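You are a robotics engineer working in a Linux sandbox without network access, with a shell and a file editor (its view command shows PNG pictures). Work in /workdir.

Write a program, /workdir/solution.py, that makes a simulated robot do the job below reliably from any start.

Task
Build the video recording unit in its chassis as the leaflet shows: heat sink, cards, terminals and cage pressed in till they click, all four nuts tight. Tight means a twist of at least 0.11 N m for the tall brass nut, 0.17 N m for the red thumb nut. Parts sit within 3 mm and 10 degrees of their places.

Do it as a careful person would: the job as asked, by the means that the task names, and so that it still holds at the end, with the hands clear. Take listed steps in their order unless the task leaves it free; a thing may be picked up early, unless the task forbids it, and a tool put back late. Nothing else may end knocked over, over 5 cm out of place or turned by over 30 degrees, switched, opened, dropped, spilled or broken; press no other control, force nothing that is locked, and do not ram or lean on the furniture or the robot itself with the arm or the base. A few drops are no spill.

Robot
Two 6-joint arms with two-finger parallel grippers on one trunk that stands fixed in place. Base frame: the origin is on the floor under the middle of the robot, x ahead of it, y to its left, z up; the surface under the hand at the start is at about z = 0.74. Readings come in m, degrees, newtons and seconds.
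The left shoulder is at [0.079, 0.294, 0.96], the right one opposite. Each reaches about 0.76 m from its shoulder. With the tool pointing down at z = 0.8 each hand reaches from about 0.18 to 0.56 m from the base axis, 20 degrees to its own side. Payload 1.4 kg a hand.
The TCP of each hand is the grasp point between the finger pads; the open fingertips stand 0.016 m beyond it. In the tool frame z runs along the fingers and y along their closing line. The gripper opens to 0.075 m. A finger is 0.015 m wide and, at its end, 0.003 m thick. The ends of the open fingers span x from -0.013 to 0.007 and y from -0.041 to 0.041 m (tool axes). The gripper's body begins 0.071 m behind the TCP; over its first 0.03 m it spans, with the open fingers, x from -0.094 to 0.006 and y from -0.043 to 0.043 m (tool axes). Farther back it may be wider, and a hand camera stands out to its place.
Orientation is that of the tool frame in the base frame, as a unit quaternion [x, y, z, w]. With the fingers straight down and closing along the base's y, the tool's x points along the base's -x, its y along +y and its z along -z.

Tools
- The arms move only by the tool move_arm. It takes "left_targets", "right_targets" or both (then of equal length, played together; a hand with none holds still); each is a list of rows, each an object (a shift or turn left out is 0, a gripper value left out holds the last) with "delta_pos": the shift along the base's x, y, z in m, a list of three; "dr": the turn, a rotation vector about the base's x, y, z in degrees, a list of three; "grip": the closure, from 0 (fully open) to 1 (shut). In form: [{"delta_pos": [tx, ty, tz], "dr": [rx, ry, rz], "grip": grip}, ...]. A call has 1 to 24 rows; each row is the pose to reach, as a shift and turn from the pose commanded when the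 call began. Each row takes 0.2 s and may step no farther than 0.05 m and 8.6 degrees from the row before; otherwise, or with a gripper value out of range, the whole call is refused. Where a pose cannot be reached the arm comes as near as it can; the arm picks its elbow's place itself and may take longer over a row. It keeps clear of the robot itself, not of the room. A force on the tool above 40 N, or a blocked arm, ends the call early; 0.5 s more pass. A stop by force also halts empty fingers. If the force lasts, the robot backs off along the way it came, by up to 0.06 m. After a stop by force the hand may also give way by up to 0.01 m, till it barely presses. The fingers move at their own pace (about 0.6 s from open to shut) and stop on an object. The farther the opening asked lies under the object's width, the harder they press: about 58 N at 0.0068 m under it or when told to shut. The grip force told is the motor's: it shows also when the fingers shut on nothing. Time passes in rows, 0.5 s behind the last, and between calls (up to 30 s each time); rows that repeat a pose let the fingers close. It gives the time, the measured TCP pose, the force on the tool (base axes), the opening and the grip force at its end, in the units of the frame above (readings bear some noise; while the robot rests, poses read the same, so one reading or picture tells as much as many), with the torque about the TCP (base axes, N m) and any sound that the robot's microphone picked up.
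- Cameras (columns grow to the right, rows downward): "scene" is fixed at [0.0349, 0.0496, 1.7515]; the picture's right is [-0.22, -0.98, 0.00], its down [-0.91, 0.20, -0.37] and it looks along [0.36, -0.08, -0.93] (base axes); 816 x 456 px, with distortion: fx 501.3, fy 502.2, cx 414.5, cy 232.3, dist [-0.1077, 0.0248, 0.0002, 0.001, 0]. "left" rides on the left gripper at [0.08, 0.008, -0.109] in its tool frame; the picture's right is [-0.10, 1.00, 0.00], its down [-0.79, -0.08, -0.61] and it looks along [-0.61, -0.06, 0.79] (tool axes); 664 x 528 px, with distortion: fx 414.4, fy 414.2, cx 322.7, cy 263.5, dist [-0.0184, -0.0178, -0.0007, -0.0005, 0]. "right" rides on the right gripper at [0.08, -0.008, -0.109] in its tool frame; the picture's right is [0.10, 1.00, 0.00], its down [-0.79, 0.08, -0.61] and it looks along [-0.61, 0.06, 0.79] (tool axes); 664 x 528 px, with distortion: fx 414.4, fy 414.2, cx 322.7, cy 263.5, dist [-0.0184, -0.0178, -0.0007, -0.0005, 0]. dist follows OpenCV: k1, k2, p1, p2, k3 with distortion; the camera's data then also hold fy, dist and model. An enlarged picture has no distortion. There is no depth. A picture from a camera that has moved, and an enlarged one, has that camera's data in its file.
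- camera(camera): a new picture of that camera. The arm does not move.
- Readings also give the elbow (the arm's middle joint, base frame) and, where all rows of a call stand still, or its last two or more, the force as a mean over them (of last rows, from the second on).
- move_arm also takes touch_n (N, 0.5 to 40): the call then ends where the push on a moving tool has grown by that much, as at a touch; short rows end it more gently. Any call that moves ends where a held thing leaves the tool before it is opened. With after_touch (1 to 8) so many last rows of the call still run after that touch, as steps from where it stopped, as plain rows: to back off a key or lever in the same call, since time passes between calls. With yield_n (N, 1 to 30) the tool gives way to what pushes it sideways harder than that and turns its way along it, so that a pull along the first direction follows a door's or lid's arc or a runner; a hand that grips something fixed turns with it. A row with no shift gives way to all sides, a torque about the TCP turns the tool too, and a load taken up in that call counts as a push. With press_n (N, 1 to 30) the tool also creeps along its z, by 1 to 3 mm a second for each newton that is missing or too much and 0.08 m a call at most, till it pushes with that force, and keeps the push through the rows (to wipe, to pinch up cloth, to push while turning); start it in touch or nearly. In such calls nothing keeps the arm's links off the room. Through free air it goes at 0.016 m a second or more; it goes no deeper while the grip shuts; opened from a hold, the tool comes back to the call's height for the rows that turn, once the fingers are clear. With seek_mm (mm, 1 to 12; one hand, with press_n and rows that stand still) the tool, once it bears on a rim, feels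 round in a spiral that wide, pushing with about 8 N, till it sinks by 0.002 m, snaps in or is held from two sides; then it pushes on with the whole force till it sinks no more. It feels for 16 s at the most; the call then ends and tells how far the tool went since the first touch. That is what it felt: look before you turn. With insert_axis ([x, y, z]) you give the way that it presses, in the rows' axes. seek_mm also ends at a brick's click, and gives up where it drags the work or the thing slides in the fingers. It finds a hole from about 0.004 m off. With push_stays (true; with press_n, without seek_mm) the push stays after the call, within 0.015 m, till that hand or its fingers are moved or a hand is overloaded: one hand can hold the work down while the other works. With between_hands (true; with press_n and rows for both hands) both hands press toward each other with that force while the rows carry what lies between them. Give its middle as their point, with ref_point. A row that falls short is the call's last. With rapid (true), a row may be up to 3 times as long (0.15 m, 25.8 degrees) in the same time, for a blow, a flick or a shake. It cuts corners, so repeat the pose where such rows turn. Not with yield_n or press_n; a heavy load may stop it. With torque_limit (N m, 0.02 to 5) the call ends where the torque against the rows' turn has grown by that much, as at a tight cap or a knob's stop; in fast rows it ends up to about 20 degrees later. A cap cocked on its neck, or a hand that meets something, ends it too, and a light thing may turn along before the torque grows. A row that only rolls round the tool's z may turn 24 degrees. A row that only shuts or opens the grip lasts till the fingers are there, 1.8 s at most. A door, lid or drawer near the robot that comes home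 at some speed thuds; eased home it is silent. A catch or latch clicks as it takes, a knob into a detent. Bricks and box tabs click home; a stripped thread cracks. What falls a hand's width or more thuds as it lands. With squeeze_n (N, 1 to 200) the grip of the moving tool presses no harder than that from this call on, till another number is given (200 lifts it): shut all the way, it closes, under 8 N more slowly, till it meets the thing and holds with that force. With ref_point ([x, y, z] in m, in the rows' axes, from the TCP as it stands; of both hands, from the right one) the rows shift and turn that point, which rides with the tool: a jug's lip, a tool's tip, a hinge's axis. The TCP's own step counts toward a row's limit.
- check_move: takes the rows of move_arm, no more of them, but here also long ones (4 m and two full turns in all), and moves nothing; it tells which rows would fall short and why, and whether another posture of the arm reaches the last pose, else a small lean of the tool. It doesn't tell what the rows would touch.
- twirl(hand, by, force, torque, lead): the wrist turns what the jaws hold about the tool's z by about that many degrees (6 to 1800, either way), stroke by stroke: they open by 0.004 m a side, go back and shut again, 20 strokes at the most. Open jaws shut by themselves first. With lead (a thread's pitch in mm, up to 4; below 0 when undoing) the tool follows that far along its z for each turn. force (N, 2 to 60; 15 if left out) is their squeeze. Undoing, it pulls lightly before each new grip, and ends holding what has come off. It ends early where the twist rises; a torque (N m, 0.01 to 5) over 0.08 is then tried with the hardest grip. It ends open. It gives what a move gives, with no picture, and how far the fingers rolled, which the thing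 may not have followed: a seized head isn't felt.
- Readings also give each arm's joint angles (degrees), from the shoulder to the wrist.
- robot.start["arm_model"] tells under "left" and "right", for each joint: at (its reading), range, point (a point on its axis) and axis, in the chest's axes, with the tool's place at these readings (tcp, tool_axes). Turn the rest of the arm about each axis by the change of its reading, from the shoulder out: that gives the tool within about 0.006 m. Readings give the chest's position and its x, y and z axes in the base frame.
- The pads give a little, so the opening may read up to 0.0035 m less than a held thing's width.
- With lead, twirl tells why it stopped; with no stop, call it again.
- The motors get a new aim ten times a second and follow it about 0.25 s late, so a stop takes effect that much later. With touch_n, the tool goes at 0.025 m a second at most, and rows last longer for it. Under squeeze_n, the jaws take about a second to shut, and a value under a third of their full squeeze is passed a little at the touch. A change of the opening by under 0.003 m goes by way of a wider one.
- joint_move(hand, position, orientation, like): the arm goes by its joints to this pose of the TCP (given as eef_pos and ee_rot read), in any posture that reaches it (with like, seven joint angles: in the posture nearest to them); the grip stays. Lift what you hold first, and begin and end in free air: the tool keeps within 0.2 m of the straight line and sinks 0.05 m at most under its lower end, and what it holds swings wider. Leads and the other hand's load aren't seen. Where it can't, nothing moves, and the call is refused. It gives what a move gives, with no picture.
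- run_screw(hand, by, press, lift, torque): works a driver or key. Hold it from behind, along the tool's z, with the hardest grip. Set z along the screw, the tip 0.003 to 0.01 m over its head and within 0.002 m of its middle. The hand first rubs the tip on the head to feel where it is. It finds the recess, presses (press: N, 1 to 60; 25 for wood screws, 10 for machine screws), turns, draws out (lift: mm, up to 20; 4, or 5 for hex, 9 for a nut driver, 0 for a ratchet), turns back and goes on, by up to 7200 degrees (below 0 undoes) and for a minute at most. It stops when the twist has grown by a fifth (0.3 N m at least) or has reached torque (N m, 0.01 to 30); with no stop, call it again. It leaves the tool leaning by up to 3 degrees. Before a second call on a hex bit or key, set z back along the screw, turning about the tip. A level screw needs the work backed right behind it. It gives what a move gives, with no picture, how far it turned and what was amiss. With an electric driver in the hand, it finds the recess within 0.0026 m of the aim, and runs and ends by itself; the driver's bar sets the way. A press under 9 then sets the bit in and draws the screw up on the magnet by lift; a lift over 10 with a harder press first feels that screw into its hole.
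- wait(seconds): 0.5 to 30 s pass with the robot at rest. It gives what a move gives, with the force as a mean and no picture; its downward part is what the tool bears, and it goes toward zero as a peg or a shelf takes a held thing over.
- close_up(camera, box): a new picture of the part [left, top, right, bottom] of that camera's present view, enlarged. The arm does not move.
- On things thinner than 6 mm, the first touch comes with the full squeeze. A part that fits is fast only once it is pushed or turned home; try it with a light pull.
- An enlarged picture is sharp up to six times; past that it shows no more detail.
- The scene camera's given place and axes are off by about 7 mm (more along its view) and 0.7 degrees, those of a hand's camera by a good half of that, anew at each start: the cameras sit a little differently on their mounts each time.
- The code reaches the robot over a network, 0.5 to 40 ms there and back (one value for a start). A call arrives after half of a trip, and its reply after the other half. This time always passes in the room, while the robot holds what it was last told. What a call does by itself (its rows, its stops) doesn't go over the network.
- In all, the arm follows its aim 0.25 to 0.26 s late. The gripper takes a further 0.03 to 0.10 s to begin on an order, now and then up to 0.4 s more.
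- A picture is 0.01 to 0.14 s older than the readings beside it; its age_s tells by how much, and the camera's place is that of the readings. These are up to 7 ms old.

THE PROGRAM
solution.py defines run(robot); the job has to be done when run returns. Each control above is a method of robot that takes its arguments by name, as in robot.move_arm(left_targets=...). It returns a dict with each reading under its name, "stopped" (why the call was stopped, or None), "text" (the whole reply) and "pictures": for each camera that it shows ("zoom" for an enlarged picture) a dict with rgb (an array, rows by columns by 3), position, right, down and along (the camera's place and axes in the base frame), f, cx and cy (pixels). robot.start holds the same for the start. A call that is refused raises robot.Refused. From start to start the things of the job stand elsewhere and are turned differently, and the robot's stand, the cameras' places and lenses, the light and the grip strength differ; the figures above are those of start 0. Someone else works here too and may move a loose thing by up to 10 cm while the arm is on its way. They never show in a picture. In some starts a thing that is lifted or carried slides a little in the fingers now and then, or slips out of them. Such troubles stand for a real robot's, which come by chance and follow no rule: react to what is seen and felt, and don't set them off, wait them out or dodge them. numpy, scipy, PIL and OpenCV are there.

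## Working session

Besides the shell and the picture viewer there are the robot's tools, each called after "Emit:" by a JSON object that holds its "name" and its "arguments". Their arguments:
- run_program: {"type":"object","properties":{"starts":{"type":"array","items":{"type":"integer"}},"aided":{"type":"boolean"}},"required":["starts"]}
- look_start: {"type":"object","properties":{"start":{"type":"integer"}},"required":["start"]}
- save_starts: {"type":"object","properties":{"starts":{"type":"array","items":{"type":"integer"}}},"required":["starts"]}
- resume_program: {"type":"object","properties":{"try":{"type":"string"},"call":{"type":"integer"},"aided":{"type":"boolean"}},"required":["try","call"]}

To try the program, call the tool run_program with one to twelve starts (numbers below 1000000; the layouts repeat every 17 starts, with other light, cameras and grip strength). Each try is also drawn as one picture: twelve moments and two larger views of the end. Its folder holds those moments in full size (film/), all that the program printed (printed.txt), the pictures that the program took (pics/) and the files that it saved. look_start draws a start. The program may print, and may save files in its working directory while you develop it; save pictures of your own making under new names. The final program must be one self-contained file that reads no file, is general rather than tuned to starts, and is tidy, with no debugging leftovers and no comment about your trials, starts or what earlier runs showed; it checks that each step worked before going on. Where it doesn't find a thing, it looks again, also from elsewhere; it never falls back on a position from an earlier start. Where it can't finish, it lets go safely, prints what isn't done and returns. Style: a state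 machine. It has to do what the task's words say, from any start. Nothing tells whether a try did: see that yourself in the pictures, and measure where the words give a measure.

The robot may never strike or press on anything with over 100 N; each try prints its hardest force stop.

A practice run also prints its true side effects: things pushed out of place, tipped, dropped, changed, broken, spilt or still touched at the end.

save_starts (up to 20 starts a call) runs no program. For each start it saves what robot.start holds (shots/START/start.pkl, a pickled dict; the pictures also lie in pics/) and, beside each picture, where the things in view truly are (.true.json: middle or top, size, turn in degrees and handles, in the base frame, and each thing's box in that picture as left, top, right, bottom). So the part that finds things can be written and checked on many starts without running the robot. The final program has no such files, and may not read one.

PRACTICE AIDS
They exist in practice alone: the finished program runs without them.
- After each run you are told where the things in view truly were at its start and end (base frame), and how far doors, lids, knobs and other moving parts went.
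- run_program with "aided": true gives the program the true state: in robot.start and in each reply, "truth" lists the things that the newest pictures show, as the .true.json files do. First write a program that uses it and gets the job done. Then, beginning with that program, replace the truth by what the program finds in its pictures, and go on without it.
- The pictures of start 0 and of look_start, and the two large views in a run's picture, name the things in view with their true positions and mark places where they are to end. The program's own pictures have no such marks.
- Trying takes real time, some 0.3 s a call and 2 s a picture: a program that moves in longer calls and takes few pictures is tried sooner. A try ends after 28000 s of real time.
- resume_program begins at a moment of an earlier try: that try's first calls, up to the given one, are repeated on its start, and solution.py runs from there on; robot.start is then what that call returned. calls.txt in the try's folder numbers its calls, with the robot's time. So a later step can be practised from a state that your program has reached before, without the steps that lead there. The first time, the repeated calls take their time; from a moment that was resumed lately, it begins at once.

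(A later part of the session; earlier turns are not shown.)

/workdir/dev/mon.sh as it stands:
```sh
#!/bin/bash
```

```bash
cd /workdir; sort -k2 -n tmp/mon.txt | tail -2; tail -1 tmp/mon.txt; pgrep -f mon.sh; cmp solution.py tmp/final_032.py && echo same; for s in 116 121; do ls runs/032_start$s/pics | grep png | sed 's/.png//' | sort -n | tr '\n' ' ' | sed 's/_left/L/g; s/_right/R/g; s/_zoom/z/g' | fold -w 200; echo; echo; done
```

```text
07:18:33 3346 644 705 278 275  oom_kill 1
07:19:34 3568 423 987 278 271  oom_kill 1
08:04:10 336 3654 24 15 4  oom_kill 1
2409
same
000L 000R 000_scene 004z 006z 009L 011L 014L 015z 016z 017z 018z 019z 021z 022z 024z 025z 026z 027z 030L 031z 032z 033z 034z 035z 037z 039L 040z 041z 045L 050z 052z 055R 058R 061R 063R 064z 069L 070z 
083L 084z 089L 090z 097L 098z 106L 107z 111R 112z 123R 124z 126R 127z 132R 133z 146R 147z 153L 154z 335L 336z 340L 341z 344L 345z 355L 356z 363L 364z 375L 376z 378L 379z 458L 459z 464R 465z 475R 476z 
478R 479z 484R 485z 492R 493z 496L 497z 500L 501z 510L 511z 524L 525z 534L 535z 538L 539z 546L 547z 555L 556z 561L 562z 566L 567z 585L 586z 595L 596z 601L 602z 606L 607z 629R 630z 639R 640z 642R 643z 
656L 657z 665L 666z 679L 680z 690L 691z 697L 698z 705L 706z 709L 710z 720L 721z 723L 724z 729L 730z 737L 738z 740L 741z 744L 745z 748L 749z 751L 752z 754L 755z 757L 758z 761L 762z 764L 765z 767L 768z 
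771L 772z 777R 779R 781R 782z 784R 785z 787R 788z 790R 791z 793R 794z 796R 797z 799R 800z 803R 804z 806R 807z 809R 810z 812R 813z 815R 816z 818R 819z 822L 823z 825L 828L 829z 831L 832z 834L 835z 837L 
838z 840L 841z 844L 845z 849L 850z 852L 853z 856L 857z 860L 861z 

000L 000R 000_scene 004z 006z 009L 011L 014L 015z 016z 017z 018z 020z 021z 025L 026z 027z 030L 031z 032z 033z 037z 039z 042R 044R 047R 050R 051z 052z 054z 059R 062R 063z 067L 068z 081L 082z 096R 097z 
108R 109z 111R 112z 118R 119z 129R 130z 134R 135z 146R 147z 149R 150z 157R 158z 169R 170z 172R 173z 396R 397z 401L 402z 417L 418z 420L 421z 423L 424z 427L 429L 433L 435L 438R 439z 440z 442R 444R 446R 
447z 451L 452z 454L 455z 457L 460L 462L 464L 466L 467z 468z 472R 474R 477L 478z 481L 484L 486L 488L 491R 495L 497L 499L 501L 502z 503z 504z 507R 509R 513L 517L 519L 521L 524R 527R 
```

View /workdir/runs/032_start116/film.png

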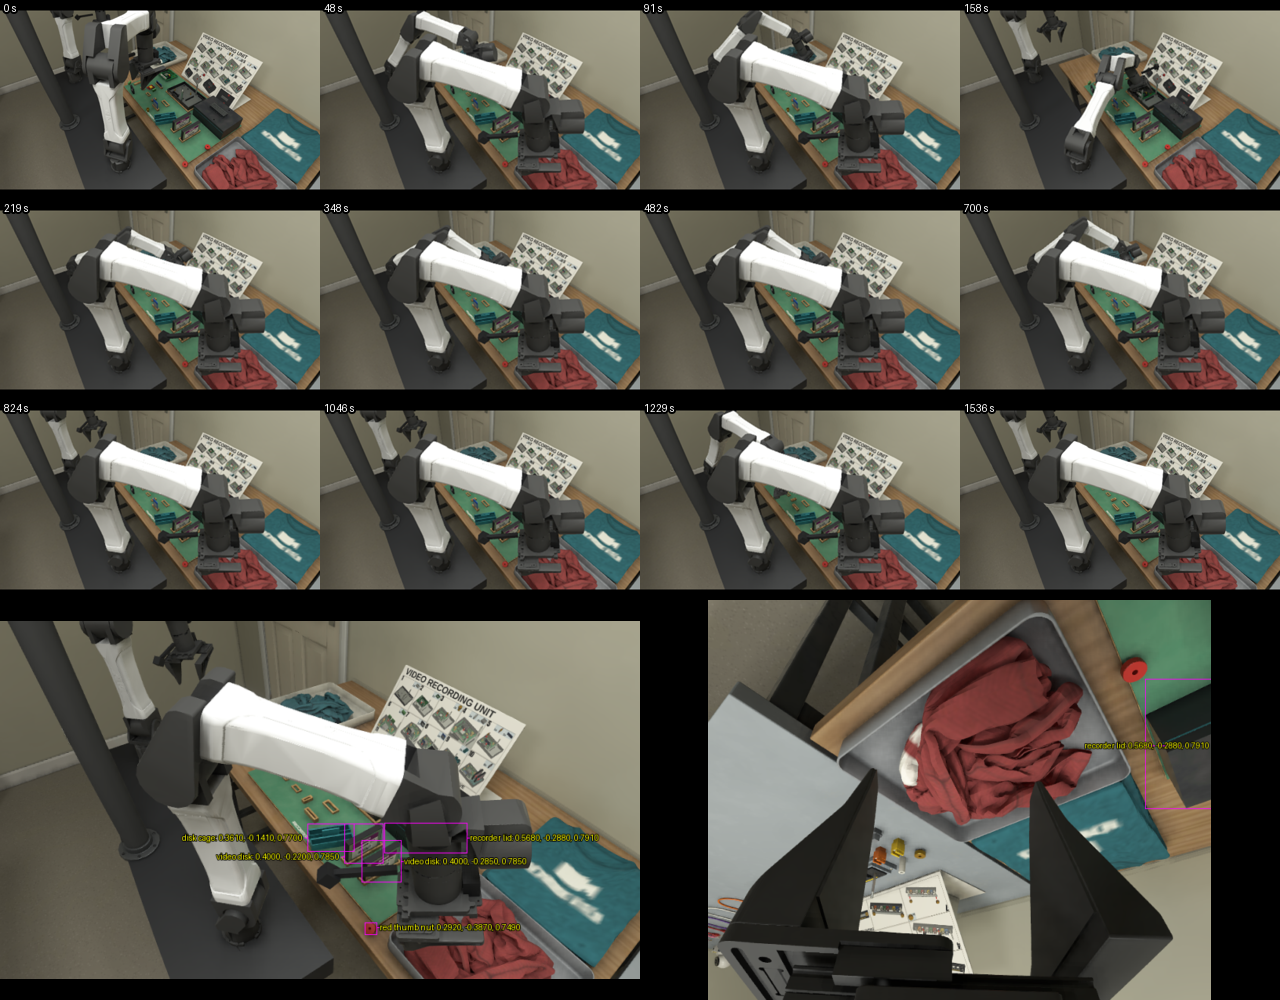

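```bash
cd /workdir; ls; ls runs | tail -15; cat runs/032_start116/printed.txt; cat runs/032_start121/printed.txt; tail -3 tmp/mon.txt; wc -l src/*
```

```text
build.py
dev
pics
runs
shots
solution.py
src
start0
tmp
031_start111
031_start112
031_start113
032_start114
032_start115
032_start116
032_start117
032_start118
032_start119
032_start120
032_start121
032_start122
032_start123
032_start124
032_start125
Not done: cage, disk, disk, lid, red nut, red nut
Trouble in grip: the fingers did not close on the brass nut
Not done: brass nut, coin cell, heat sink, power card, memory card, terminal, terminal, fan, filter, cage, disk, disk, lid, red nut, red nut
08:04:20 373 3618 24 16 4  oom_kill 1
08:04:30 362 3629 24 15 4  oom_kill 1
08:04:40 363 3628 24 15 4  oom_kill 1
   271 src/a_geometry.py
   166 src/b_models.py
   276 src/c_vision.py
    91 src/d_kinematics.py
   128 src/e_world.py
   302 src/f_arm.py
    88 src/g_motion.py
    80 src/h_sight.py
   233 src/i_search.py
   296 src/j_bench.py
   364 src/k_plan.py
   180 src/l_hands.py
    76 src/m_nuts.py
   479 src/p_job.py
  3030 total
```

```bash
cd /workdir; cat src/p_job.py
```

```text
# ------------------------------------------------------------------------------------------------ state machine

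class Seat:
    """Where a part belongs and how it is made fast. It enters at the height of the mouth, which is depth above
    its place, and it has to come straight down through the headroom."""

    def __init__(self, kind, place, mouth, fastening=None, headroom=0):
        self.kind, self.place, self.fastening = kind, np.array(place, float), fastening
        self.depth = mouth - self.place[2]
        self.headroom = max(headroom, self.depth + 6)

    def holds(self, T, leniency=1.0):
        """Whether a part at T sits here; a nut may stand higher on its thread."""
        model, seated = MODELS[self.kind], pose(self.place)
        T = like(self.kind, T, seated)
        off = apply(T, model.middle) - apply(seated, model.middle)
        off[2] -= np.clip(off[2], 0, THREAD * (self.fastening == "thread"))
        return np.linalg.norm(off) < leniency * (2 + model.radius / 80) and gap(T, seated)[1] < 6.5 * leniency


TOP = BOARD_Z + PCB
LEAFLET = [Seat("board", BOARD_AT, STUD_TOP), *(Seat("brass nut", (*stud, TOP), STUD_TOP, "thread") for stud in STUDS),
           Seat("coin cell", (-6, -5, TOP), 18.7), Seat("heat sink", (6, 39, 12.6), 14.6, "click"),
           Seat("power card", (20, 77, TOP), 18.6, "click"), Seat("memory card", (-28, 27, TOP), 18.7, "click"),
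           *(Seat("terminal", (46, y, TOP), 17.4, "click") for y in (57, 25)),
           Seat("fan", (-48, 40, FLOOR_Z), 20), Seat("filter", (-58, 40, FLOOR_Z), 19.7),
           Seat("cage", (0, -60, FLOOR_Z), 15, "click"), *(Seat("disk", (0, y, 8.7), 28) for y in (-44, -76)),
           Seat("lid", (0, 0, LID_Z), LID_Z + POST_TOP - SHOULDER_Z, headroom=POST_TOP - LID_Z + 6),
           *(Seat("red nut", (*post, LID_Z + LID_HEIGHT), POST_TOP, "thread") for post in POSTS)]


# Where a part is aimed at in successive tries: along the camera's line of sight and across it.
DITHER = ((0, 0), (0, 0), (2, 0), (-2, 0), (3.8, 0), (-3.8, 0), (0, 1.5), (0, -1.5))


class State(enum.Enum):
    FIND_KIT = "find_kit"
    SURVEY = "survey"
    NEXT_STEP = "next_step"
    SEARCH = "search"
    LOCATE = "locate"
    PLAN = "plan"
    APPROACH = "approach"
    GRIP = "grip"
    CARRY = "carry"
    ALIGN = "align"
    LOWER = "lower"
    PRESS = "press"
    RELEASE = "release"
    INSPECT = "inspect"
    REACH_NUT = "reach_nut"
    TURN_NUT = "turn_nut"
    TEST_NUT = "test_nut"
    RECOVER = "recover"
    GIVE_UP = "give_up"
    FINISH = "finish"
    DONE = "done"


class Progress:
    """How far one step of the leaflet has got."""

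    def __init__(self):
        self.thing = self.move = self.origin = self.lost_at = self.stroke = self.free_twist = None
        self.aside, self.fast = np.zeros(3), False
        self.looks = self.plans = self.regrasps = self.troubles = self.misgrips = self.misfits = self.misfits_before = 0
        self.reaches = self.strokes = self.turned = self.firm = 0


class Job:
    """Each state is a method that does one step, checks it and returns the next state."""

    def __init__(self, robot):
        self.robot, self.state, self.rng = robot, State.FIND_KIT, np.random.default_rng(0)
        self.arms, self.arm, self.bench = {}, None, None
        self.todo, self.now = list(LEAFLET), Progress()

    def step(self):
        try:
            self.state = getattr(self, self.state.value)()
        except Exception as trouble:
            print(f"Trouble in {self.state.value}: {trouble}")
            debug(f"TROUBLE in {self.state.value}: {trouble}", *[] if isinstance(trouble, Trouble) else ["CRASH", __import__("traceback").format_exc()])  #d
            self.now.troubles += 1
            self.now.misgrips += self.state is State.GRIP
            self.now.misfits += self.state in (State.LOWER, State.PRESS)
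            self.state = {State.GIVE_UP: State.FINISH, State.FINISH: State.DONE}.get(self.state, State.RECOVER)

    @property
    def seat(self):
        return self.todo[0]

    @property
    def depth(self):
        """How far above the end of the move the part begins to enter its place."""
        move = self.now.move
        if move.onto == "seat":
            return self.seat.depth - (apply(move.end, MODELS[self.seat.kind].middle) - apply(move.rest, MODELS[self.seat.kind].middle))[2]
        return HOLDERS[move.onto][2] if move.onto in HOLDERS else 0

    def park(self, arm):
        travel(arm, self.bench.relief() if arm is self.arm else self.bench.fog(), PARK * (SIDES[arm.side], 1, 1, 1, 1, 1))

    def use(self, arm):
        """Lets this arm work: the other one gets out of its way, and the first time its errors are learnt."""
        if arm is not self.arm:
            self.park(next(other for other in self.arms.values() if other is not arm))
            self.arm = arm
        if arm.mount is arm.told_mount:
            measure_mount(arm)
        for _ in range(8):
            if arm.known:
                return
            postures = [sighting[0] for sighting in arm.calibration.sightings]
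            travel(arm, self.bench.fog(), chassis_vantage(arm, self.bench.fog(), postures, self.rng))
            view, score = self.bench.look(arm)
            debug(f"{arm.side} sighting {score:.2f}")  #d
            if arm.known:
                self.bench.place_trunk(*(each.kit for each in self.arms.values()))
                self.bench.examine(arm, view)
        raise Trouble(f"the {arm.side} camera does not find the kit")

    def go_and_look(self, offer, loyalty, points=None):
        """Takes the arm with the best offer (tool pose and worth) there. Gives its picture and that worth."""
        while True:
            offers = [(*offer(arm), arm) for arm in self.arms.values()]
            T, worth, arm = max(offers, key=lambda each: each[1] * (loyalty if each[2] is self.arm else 1))
            debug(f"search {arm.side} gains {[round(o[1]) for o in offers]} missing {[k for k in SIGNS if self.bench.missing(k)]}")  #d
            if T is None:
                raise Trouble("no place to look from")
            known = arm.known
            self.use(arm)
            if known:
                travel(arm, self.bench.fog(), T)
                return self.bench.look(arm, points)[0], max(each[1] for each in offers)

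    def explore(self, interest):
        """Looks from where most of the interesting cells show. Gives how much that was worth."""
        self.now.looks += 1
        view, worth = self.go_and_look(lambda arm: self.bench.best_vantage(arm, interest, self.rng), 2.5)
        self.bench.examine(self.arm, view)
        return worth

    def lose(self, fallen_at=None):
        """The part is not where it was thought to lie, or it has fallen: it is sought round that place."""
        place = self.now.thing.middle if fallen_at is None else fallen_at
        self.bench.misses += [(self.seat.kind, place)] * (fallen_at is None)
        self.bench.forget(self.now.thing)
        self.now.thing, self.now.lost_at, self.now.looks = None, place * (1, 1, 0), 0
        self.now.troubles += 1
        return State.SEARCH

    def find_kit(self):
        kit = find_kit(View(self.robot.start["pictures"]["scene"])).T
        self.arms = {side: Arm(self.robot, side, kit) for side in SIDES}
        self.arm, self.bench = self.arms["right"], Bench(kit)
        return State.SURVEY

    def survey(self):
        if not self.arms["left"].known:
            self.use(self.arms["left"])
        if any(map(self.bench.missing, SIGNS)) and self.now.looks < 12 and self.explore(np.ones(len(CELLS_SEARCHED))) > 25:
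            return State.SURVEY
        return State.NEXT_STEP

    def next_step(self):
        self.now = Progress()
        self.bench.place_trunk(*(each.kit for each in self.arms.values()))
        debug("==", *([self.seat.kind, self.seat.place] if self.todo else ["all done"]))  #d
        return State.SEARCH if self.todo else State.FINISH

    def search(self):
        now, bench, kind = self.now, self.bench, self.seat.kind
        if now.troubles > 20 or now.looks > 24:
            return State.GIVE_UP
        if bench.loose(kind):
            now.thing = next((thing for thing in bench.loose(kind) if thing.aloft and not thing.located), None)
            return State.LOCATE if now.thing else State.PLAN
        if now.looks == 10:
            bench.misses = []
        interest = np.ones(len(CELLS_SEARCHED))
        if now.lost_at is not None:
            interest = 0.05 + 3 * np.exp(-0.5 * (np.linalg.norm(CELLS_SEARCHED - now.lost_at, axis=1) / 70) ** 2)
        if now.lost_at is None and now.looks < 6 or now.looks % 3 != 1:
            self.explore(interest)
        else:
            place = self.rng.choice(CELLS_SEARCHED) if now.lost_at is None else now.lost_at + (now.looks - 1) * self.rng.normal(0, 4, 3)
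            place[2] = max(bench.base(place, 60), 0)
            now.looks += 1
            view, _ = self.go_and_look(lambda arm: bench.side_vantage(arm, place, 60, [eye for eye, _ in bench.looks], self.rng), 1.5)
            bench.examine(self.arm, view)
            if not bench.loose(kind) and (now.origin is not None or now.looks > 9):
                bench.rummage(self.arm, view, kind, place)
        return State.SEARCH

    def locate(self):
        """Measures a part from two sides."""
        thing, views, whites, hands = self.now.thing, [], [], []
        place, radius = thing.middle, thing.model.radius
        while len(views) < 2:
            eyes = [view.T[:3, 3] for view in views]
            views.append(self.go_and_look(lambda arm: self.bench.side_vantage(arm, place, radius, eyes, self.rng), 1.5,
                                          around(place, 1.6 * radius + 8))[0])
            whites.append(self.arm.white)
            hands.append(self.arm.cover())
        found = self.bench.triangulate(thing, views, whites, hands)
        debug(f"  located {found.score:.2f} c{found.colour:.2f} s{found.shown:.2f} at {found.T[:3, 3].round(1)} up {found.T[2, :3]}")  #d
        if found.score < 0.5 or found.colour < 0.4 * (thing.doubts > 0) or found.shown < 0.1:
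            return self.lose()
        thing.T, thing.located = found.T, True
        if self.seat.fastening != "click" and self.seat.holds(found.T, 3 if self.now.turned >= 720 else 1.15):
            return self.accept(found.T)
        return self.lose() if self.bench.buried(thing, found.T) and not self.seat.holds(found.T, 3) else State.PLAN

    def plan(self):
        now, held = self.now, self.arm.load is not None
        prices = {side: 0.7 * (arm is not self.arm) for side, arm in self.arms.items()}
        prices.update(regrasp=REGRASP, delay=1 + 4 * now.regrasps, direct=60 * (held and now.misfits - now.misfits_before > 2))
        offers = [(*plan(self.bench, self.arms, thing, self.seat, prices, self.rng), thing)
                  for thing in ([now.thing] if now.thing else self.bench.loose(self.seat.kind))]
        cost, move, now.thing = min(offers, key=lambda offer: offer[0])
        now.plans += 1
        if move is None and not held and not now.thing.located:
            return State.LOCATE
        if move is None and not held and now.plans < 12:
            debug("no plan, so it is something else")  #d
            return self.lose()
        if move is None and held and now.plans < 12:
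            debug("no plan, so it goes back")  #d
            now.move.turn_back(self.arm.load, now.origin)
            return State.CARRY
        if move is None or now.plans > 24:
            debug("no plan")  #d
            return State.GIVE_UP
        now.move, now.misfits_before = move, now.misfits
        debug(f"plan {cost:.1f} {move.side} w{move.width:.0f} lean {angle((move.start @ move.pick)[:3, 2], -Z):.0f}>{angle((move.end @ move.grip)[:3, 2], -Z):.0f} onto {move.onto} {now.thing.middle.round()} > {move.end[:3, 3].round()}")  #d
        return State.CARRY if held else State.APPROACH

    def approach(self):
        """Goes over the part and looks whether it still lies as planned."""
        thing, move = self.now.thing, self.now.move
        arm = self.arms[move.side]
        self.use(arm)
        arm.opening, relief = WIDEST, self.bench.relief()
        travel(arm, relief, above(arm, relief, move.start @ move.pick, 24, swept_shell(arm.side, move.width), 5))
        found = self.bench.identify(arm, look_at(self.bench, arm, thing), thing.kind, thing.middle, thing)
        planned = move.start
        shift, turn = gap(like(thing.kind, found.T, planned), planned, thing.model.middle)
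        debug(f"  seen {found.score:.2f} c{found.colour:.2f} s{found.shown:.2f} moved {shift:.1f} {turn:.1f}")  #d
        if found.shown < 0.3 and found.score < 0.7:
            return State.GRIP if thing.located else State.LOCATE
        if found.score < 0.52 or found.colour < 0:
            thing.doubts += 1
            return self.lose() if thing.doubts > 2 else State.GRIP if thing.doubts == 2 else State.LOCATE
        if max(shift, turn) > 12 and not convincing(found):
            return State.LOCATE
        thing.T, move.start = found.T, like(thing.kind, found.T, planned)
        fits = feasible(arm, self.bench.relief(), move.start @ move.pick, move.width + 3)
        if max(shift, turn) < 12 and fits and arm.reach((move.end @ move.grip)[None])[0] > 0.5:
            return State.GRIP
        return State.GRIP if shift < 2 and turn < 3 and self.now.plans % 3 == 0 else State.PLAN

    def grip(self):
        now = self.now
        now.origin, now.fast, now.turned = now.move.start, False, 0
        take(self.bench, self.arm, now.thing, now.move)
        return State.CARRY

    def carry(self):
        arm, relief, move = self.arm, self.bench.relief(), self.now.move
        tool = like(arm.load.kind, move.end, move.end @ move.grip @ arm.load.T) @ inv(arm.load.T)
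        self.now.aside = way_down(arm, relief, tool, self.depth + 20)
        travel(arm, relief, above(arm, relief, shifted(tool, self.now.aside), self.depth + 10, arm.shell(), 4 + 0.06 * arm.load.model.radius))
        return State.ALIGN

    def align(self):
        """Brings the part close over its place, by what the hand's camera shows of both."""
        arm, goal, height = self.arm, self.now.move.end, self.depth + 8
        for again in range(3):
            slid, tool = look_at_load(self.bench, arm), hold_at(arm, goal)
            if slid and not feasible(arm, self.bench.relief(), tool, arm.width + 1) or arm.reach(tool[None])[0] < -0.7 and self.now.plans % 3:
                return State.PLAN
            foot, high = foot_of(arm), load_offset(arm, goal)[2]
            start = within_reach(arm, hold_at(arm, goal, height), foot)
            if again == 2 or (np.divide(gap(start, arm.T, foot), (7, 2.5)) < 1).all():
                break
            if high > height + 20:
                way = [within_reach(arm, shifted(hold_at(arm, goal, h), self.now.aside), foot) for h in (high, height + 12)]
                arm.glide(way, 8, foot)
            arm.settle(start, 3, 2, foot)
        return State.LOWER

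    def lower(self):
        """Sets the part down, and rubs it round where it meets the rim of its place."""
        arm, now, depth = self.arm, self.now, self.depth
        fastening = self.seat.fastening if now.move.onto == "seat" else None
        sight = unit((arm.T @ arm.mount)[:3, 2] * (1, 1, 0) + 0.01 * X)
        goal = shifted(now.move.end, np.array([sight, np.cross(Z, sight)]).T @ DITHER[now.misfits % len(DITHER)])
        foot, bottom = foot_of(arm), THREAD * (fastening == "thread")
        arm.heard, level = "", max(depth - 6, bottom - 1, 0)
        arm.glide([within_reach(arm, hold_at(arm, goal, depth + 3), foot), hold_at(arm, goal, level)], 2.5, foot)
        debug(f"  lowered to {level:.1f}: {load_offset(arm, now.move.end).round(1)} {arm.heard}")  #d
        if now.move.onto == "ground":
            return State.RELEASE
        heavy = arm.load.kind == "lid"
        for again, force in enumerate((2.5, 8, 8) if heavy else (2.5, 2.5)):
            if again:
                wiggle(arm, hold_at(arm, goal, load_offset(arm, goal)[2]), *((3, 2.5), (8, 5))[again - 1])
            entered = load_offset(arm, goal)[2] < depth - 3.5
            if not entered:
                push(arm, hold_at(arm, goal, level), force)
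                entered = not (fastening or heavy) and load_offset(arm, goal)[2] < depth - 5
            if entered:
                arm.glide([hold_at(arm, goal, bottom)], 3, foot)
                push(arm, hold_at(arm, goal, bottom), force)
            if fastening == "click" and "snap" in arm.heard:
                return State.PRESS
            look_at_load(self.bench, arm)
            debug(f"  seen at {load_offset(arm, now.move.end).round(1)}")  #d
            high = load_offset(arm, goal)[2]
            if fastening == "click" and (again or high < depth - 3):
                return State.PRESS
            if fastening == "thread" and high < depth - (1.5 if again else 3):
                if play_of(arm) < NUT_PLAY:
                    return State.RELEASE
                break
            if not fastening and high < (2 if not again else depth - 3.5 if heavy else max(0.45 * depth, 2)):
                return State.RELEASE
        raise Trouble(f"the {arm.load.kind} does not go in")

    def press(self):
        """Pushes harder and harder till the part clicks."""
        arm = self.arm
        tool = hold_at(arm, self.now.move.end)
        for force in range(6, 31, 3):
            slant = 1 - np.degrees(np.arcsin(min(9.5 / force, 1))) / max(angle(tool[:3, 2], -Z), 1)
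            if "snap" in arm.heard or not push(arm, tool, force, np.clip(max((force - 12) / 20, slant), 0, 0.7)):
                break
            if np.linalg.norm(arm.miss(tool, foot_of(arm))[:2]) > 4 + force / 6:
                break
        self.now.fast = "snap" in arm.heard
        if not self.now.fast:
            raise Trouble(f"the {arm.load.kind} does not click")
        return State.RELEASE

    def release(self):
        now = self.now
        now.thing = let_go(self.bench, self.arm)
        withdraw(self.bench, self.arm)
        now.thing.T, now.thing.aloft = now.move.rest, now.move.onto == "seat"
        now.regrasps += 1
        if now.fast:
            return self.accept(now.thing.T)
        return State.INSPECT if now.move.onto == "seat" else State.PLAN

    def inspect(self):
        """Looks whether the part sits in its place."""
        arm, thing, seat = self.arm, self.now.thing, self.seat
        play = THREAD / 2 * (seat.fastening == "thread")
        thing.T = pose(seat.place + play * Z * (not self.now.fast))
        view = look_at(self.bench, arm, thing)
        covers = arm.cover() + self.bench.covers(view.T[:3, 3], thing.middle, 1.5 * thing.model.radius, thing)
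        found = fit(thing.model, [view], thing.T, trust((0.8, 0.8, 1 + play), 2), blurs_for(thing.model)[1:], covers)
        judged(thing.model, found, view, covers, arm.white)
        snap(f"seated {found.score:.2f}", view, [(thing.model, found.T), (self.bench.unit(), HERE)], covers + [(thing.model, found.T)])  #d
        debug(f"  seated {found.score:.2f} c{found.colour:.2f} s{found.shown:.2f} n{found.count} off {difference(found.T, like(thing.kind, pose(seat.place), found.T)).round(1)}")  #d
        if found.score > 0.55 and found.colour > 0 and found.shown > 0.1 and seat.holds(found.T):
            return self.accept(found.T)
        return State.LOCATE

    def accept(self, T):
        """The part is in its place at T. A nut is done only when it is tight and has come down."""
        now, seat = self.now, self.seat
        if seat.fastening == "thread" and not (now.fast and T[2, 3] < seat.place[2] + 2.5):
            now.thing.T, now.fast, now.troubles = pose(seat.place + THREAD / 2 * Z), False, now.troubles + 1
            return State.REACH_NUT if now.troubles < 20 else State.GIVE_UP
        now.thing.T, now.thing.seated = pose(seat.place), True
        self.todo.pop(0)
        return State.NEXT_STEP

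    def reach_nut(self):
        """Puts the fingers round a nut that stands on its thread, with the longest turn ahead of them."""
        now, nut = self.now, self.now.thing
        prices = {side: 0.7 * (arm is not self.arm) for side, arm in self.arms.items()}
        stroke = now.stroke = best_stroke(self.arms, self.bench.relief(nut), nut.kind, nut.T[:3, 3], prices, now.reaches)
        now.reaches += 1
        if stroke is None:
            return State.GIVE_UP
        arm, relief, middle = stroke.arm, self.bench.relief(), len(stroke.tools) // 2
        debug(f"  stroke {arm.side} {stroke.degrees} lean {angle(stroke.tools[0][:3, 2], -Z):.0f}")  #d
        self.use(arm)
        travel(arm, relief, above(arm, relief, stroke.tools[middle], 20, swept_shell(arm.side, stroke.width), 4))
        look_at(self.bench, arm, nut)
        arm.open(stroke.width + 2 * NUT_GAP)
        descend(arm, stroke.tools[middle], 16)
        arm.glide(list(stroke.tools[middle::-1]))
        arm.close()
        twists = stroke.turn(8)
        now.free_twist, now.firm = min(np.median(twists), 0.12), 0
        debug(f"  first twists {twists.round(2)} w {arm.width:.1f} sq {arm.squeeze}")  #d
        return State.TURN_NUT

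    def turn_nut(self):
        now = self.now
        now.stroke.regrip()
        twist = now.stroke.turn()[0] - now.free_twist
        now.strokes, now.turned = now.strokes + 1, now.turned + now.stroke.degrees
        debug(f"   stroke {now.turned:.0f} twist {twist:.2f} off {difference(self.arm.T, now.stroke.tools[-1]).round(1)} sq {self.arm.squeeze} {self.arm.heard}")  #d
        if now.turned > 20 * 360:
            return State.GIVE_UP
        tight = TIGHT[self.seat.kind]
        due = now.turned > FREE_TURN and (twist > tight or now.strokes % 4 == 0)
        return State.TEST_NUT if due or twist > 2 * tight or self.arm.slipped else State.TURN_NUT

    def test_nut(self):
        """Turns in stages and reads the twist. The nut is tight when it bears enough in two turns running,
        or far more than that all through one."""
        now, tight = self.now, TIGHT[self.seat.kind]
        now.stroke.regrip()
        twists = now.stroke.turn(8) - now.free_twist
        now.turned += now.stroke.degrees
        now.firm = now.firm + 1 + (np.median(twists) > 1.5 * tight) if np.quantile(twists, 0.85) > 1.2 * tight else 0
        debug(f"  test {now.turned:.0f} twists {twists.round(2)} sq {self.arm.squeeze} {self.arm.heard}")  #d
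        if now.firm < 2:
            return State.TEST_NUT if now.firm else State.TURN_NUT
        now.fast, now.stroke = True, None
        part_fingers(self.bench, self.arm, now.thing)
        withdraw(self.bench, self.arm)
        return State.INSPECT

    def recover(self):
        """Gets the hand clear after a trouble and takes the step up again where that is safe."""
        arm, now = self.arm, self.now
        if now.troubles > 20:
            return State.GIVE_UP
        if not self.arms["left"].known:
            return State.SURVEY
        if arm.load and arm.width > EMPTY:
            rise(arm, self.depth + 8)
            return State.CARRY if now.misfits - now.misfits_before < 3 and now.troubles % 5 else State.PLAN
        dropped = arm.load and apply(arm.T, arm.load.middle)
        if arm.opening == 0 and arm.width > EMPTY:
            part_fingers(self.bench, arm, now.thing)
        withdraw(self.bench, arm)
        if dropped is not None:
            return self.lose(dropped)
        if now.stroke:
            now.stroke = None
            return State.INSPECT
        if now.thing and (now.thing.aloft or now.misgrips % 3 == 2):
            return State.LOCATE
        return State.SEARCH

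    def give_up(self):
        """Puts a held part back where it was taken and gets the hand clear."""
        arm, relief = self.arm, self.bench.relief()
        debug(f"GIVE UP {self.seat.kind}")  #d
        if arm.load and arm.width > EMPTY:
            tool = self.now.origin @ inv(arm.load.T)
            travel(arm, relief, above(arm, relief, tool, 25, arm.shell(), 4))
            arm.glide([tool], 4.0)
            let_go(self.bench, arm)
        elif arm.opening == 0:
            part_fingers(self.bench, arm, self.now.thing)
        withdraw(self.bench, arm)
        return State.FINISH

    def finish(self):
        self.park(self.arm)
        return State.DONE


def run(robot):
    np.empty(30_000_000, np.uint8)
    job = Job(robot)
    while job.state is not State.DONE:
        job.step()
    print("Not done: " + ", ".join(seat.kind for seat in job.todo) if job.todo else "The unit is built.")
```

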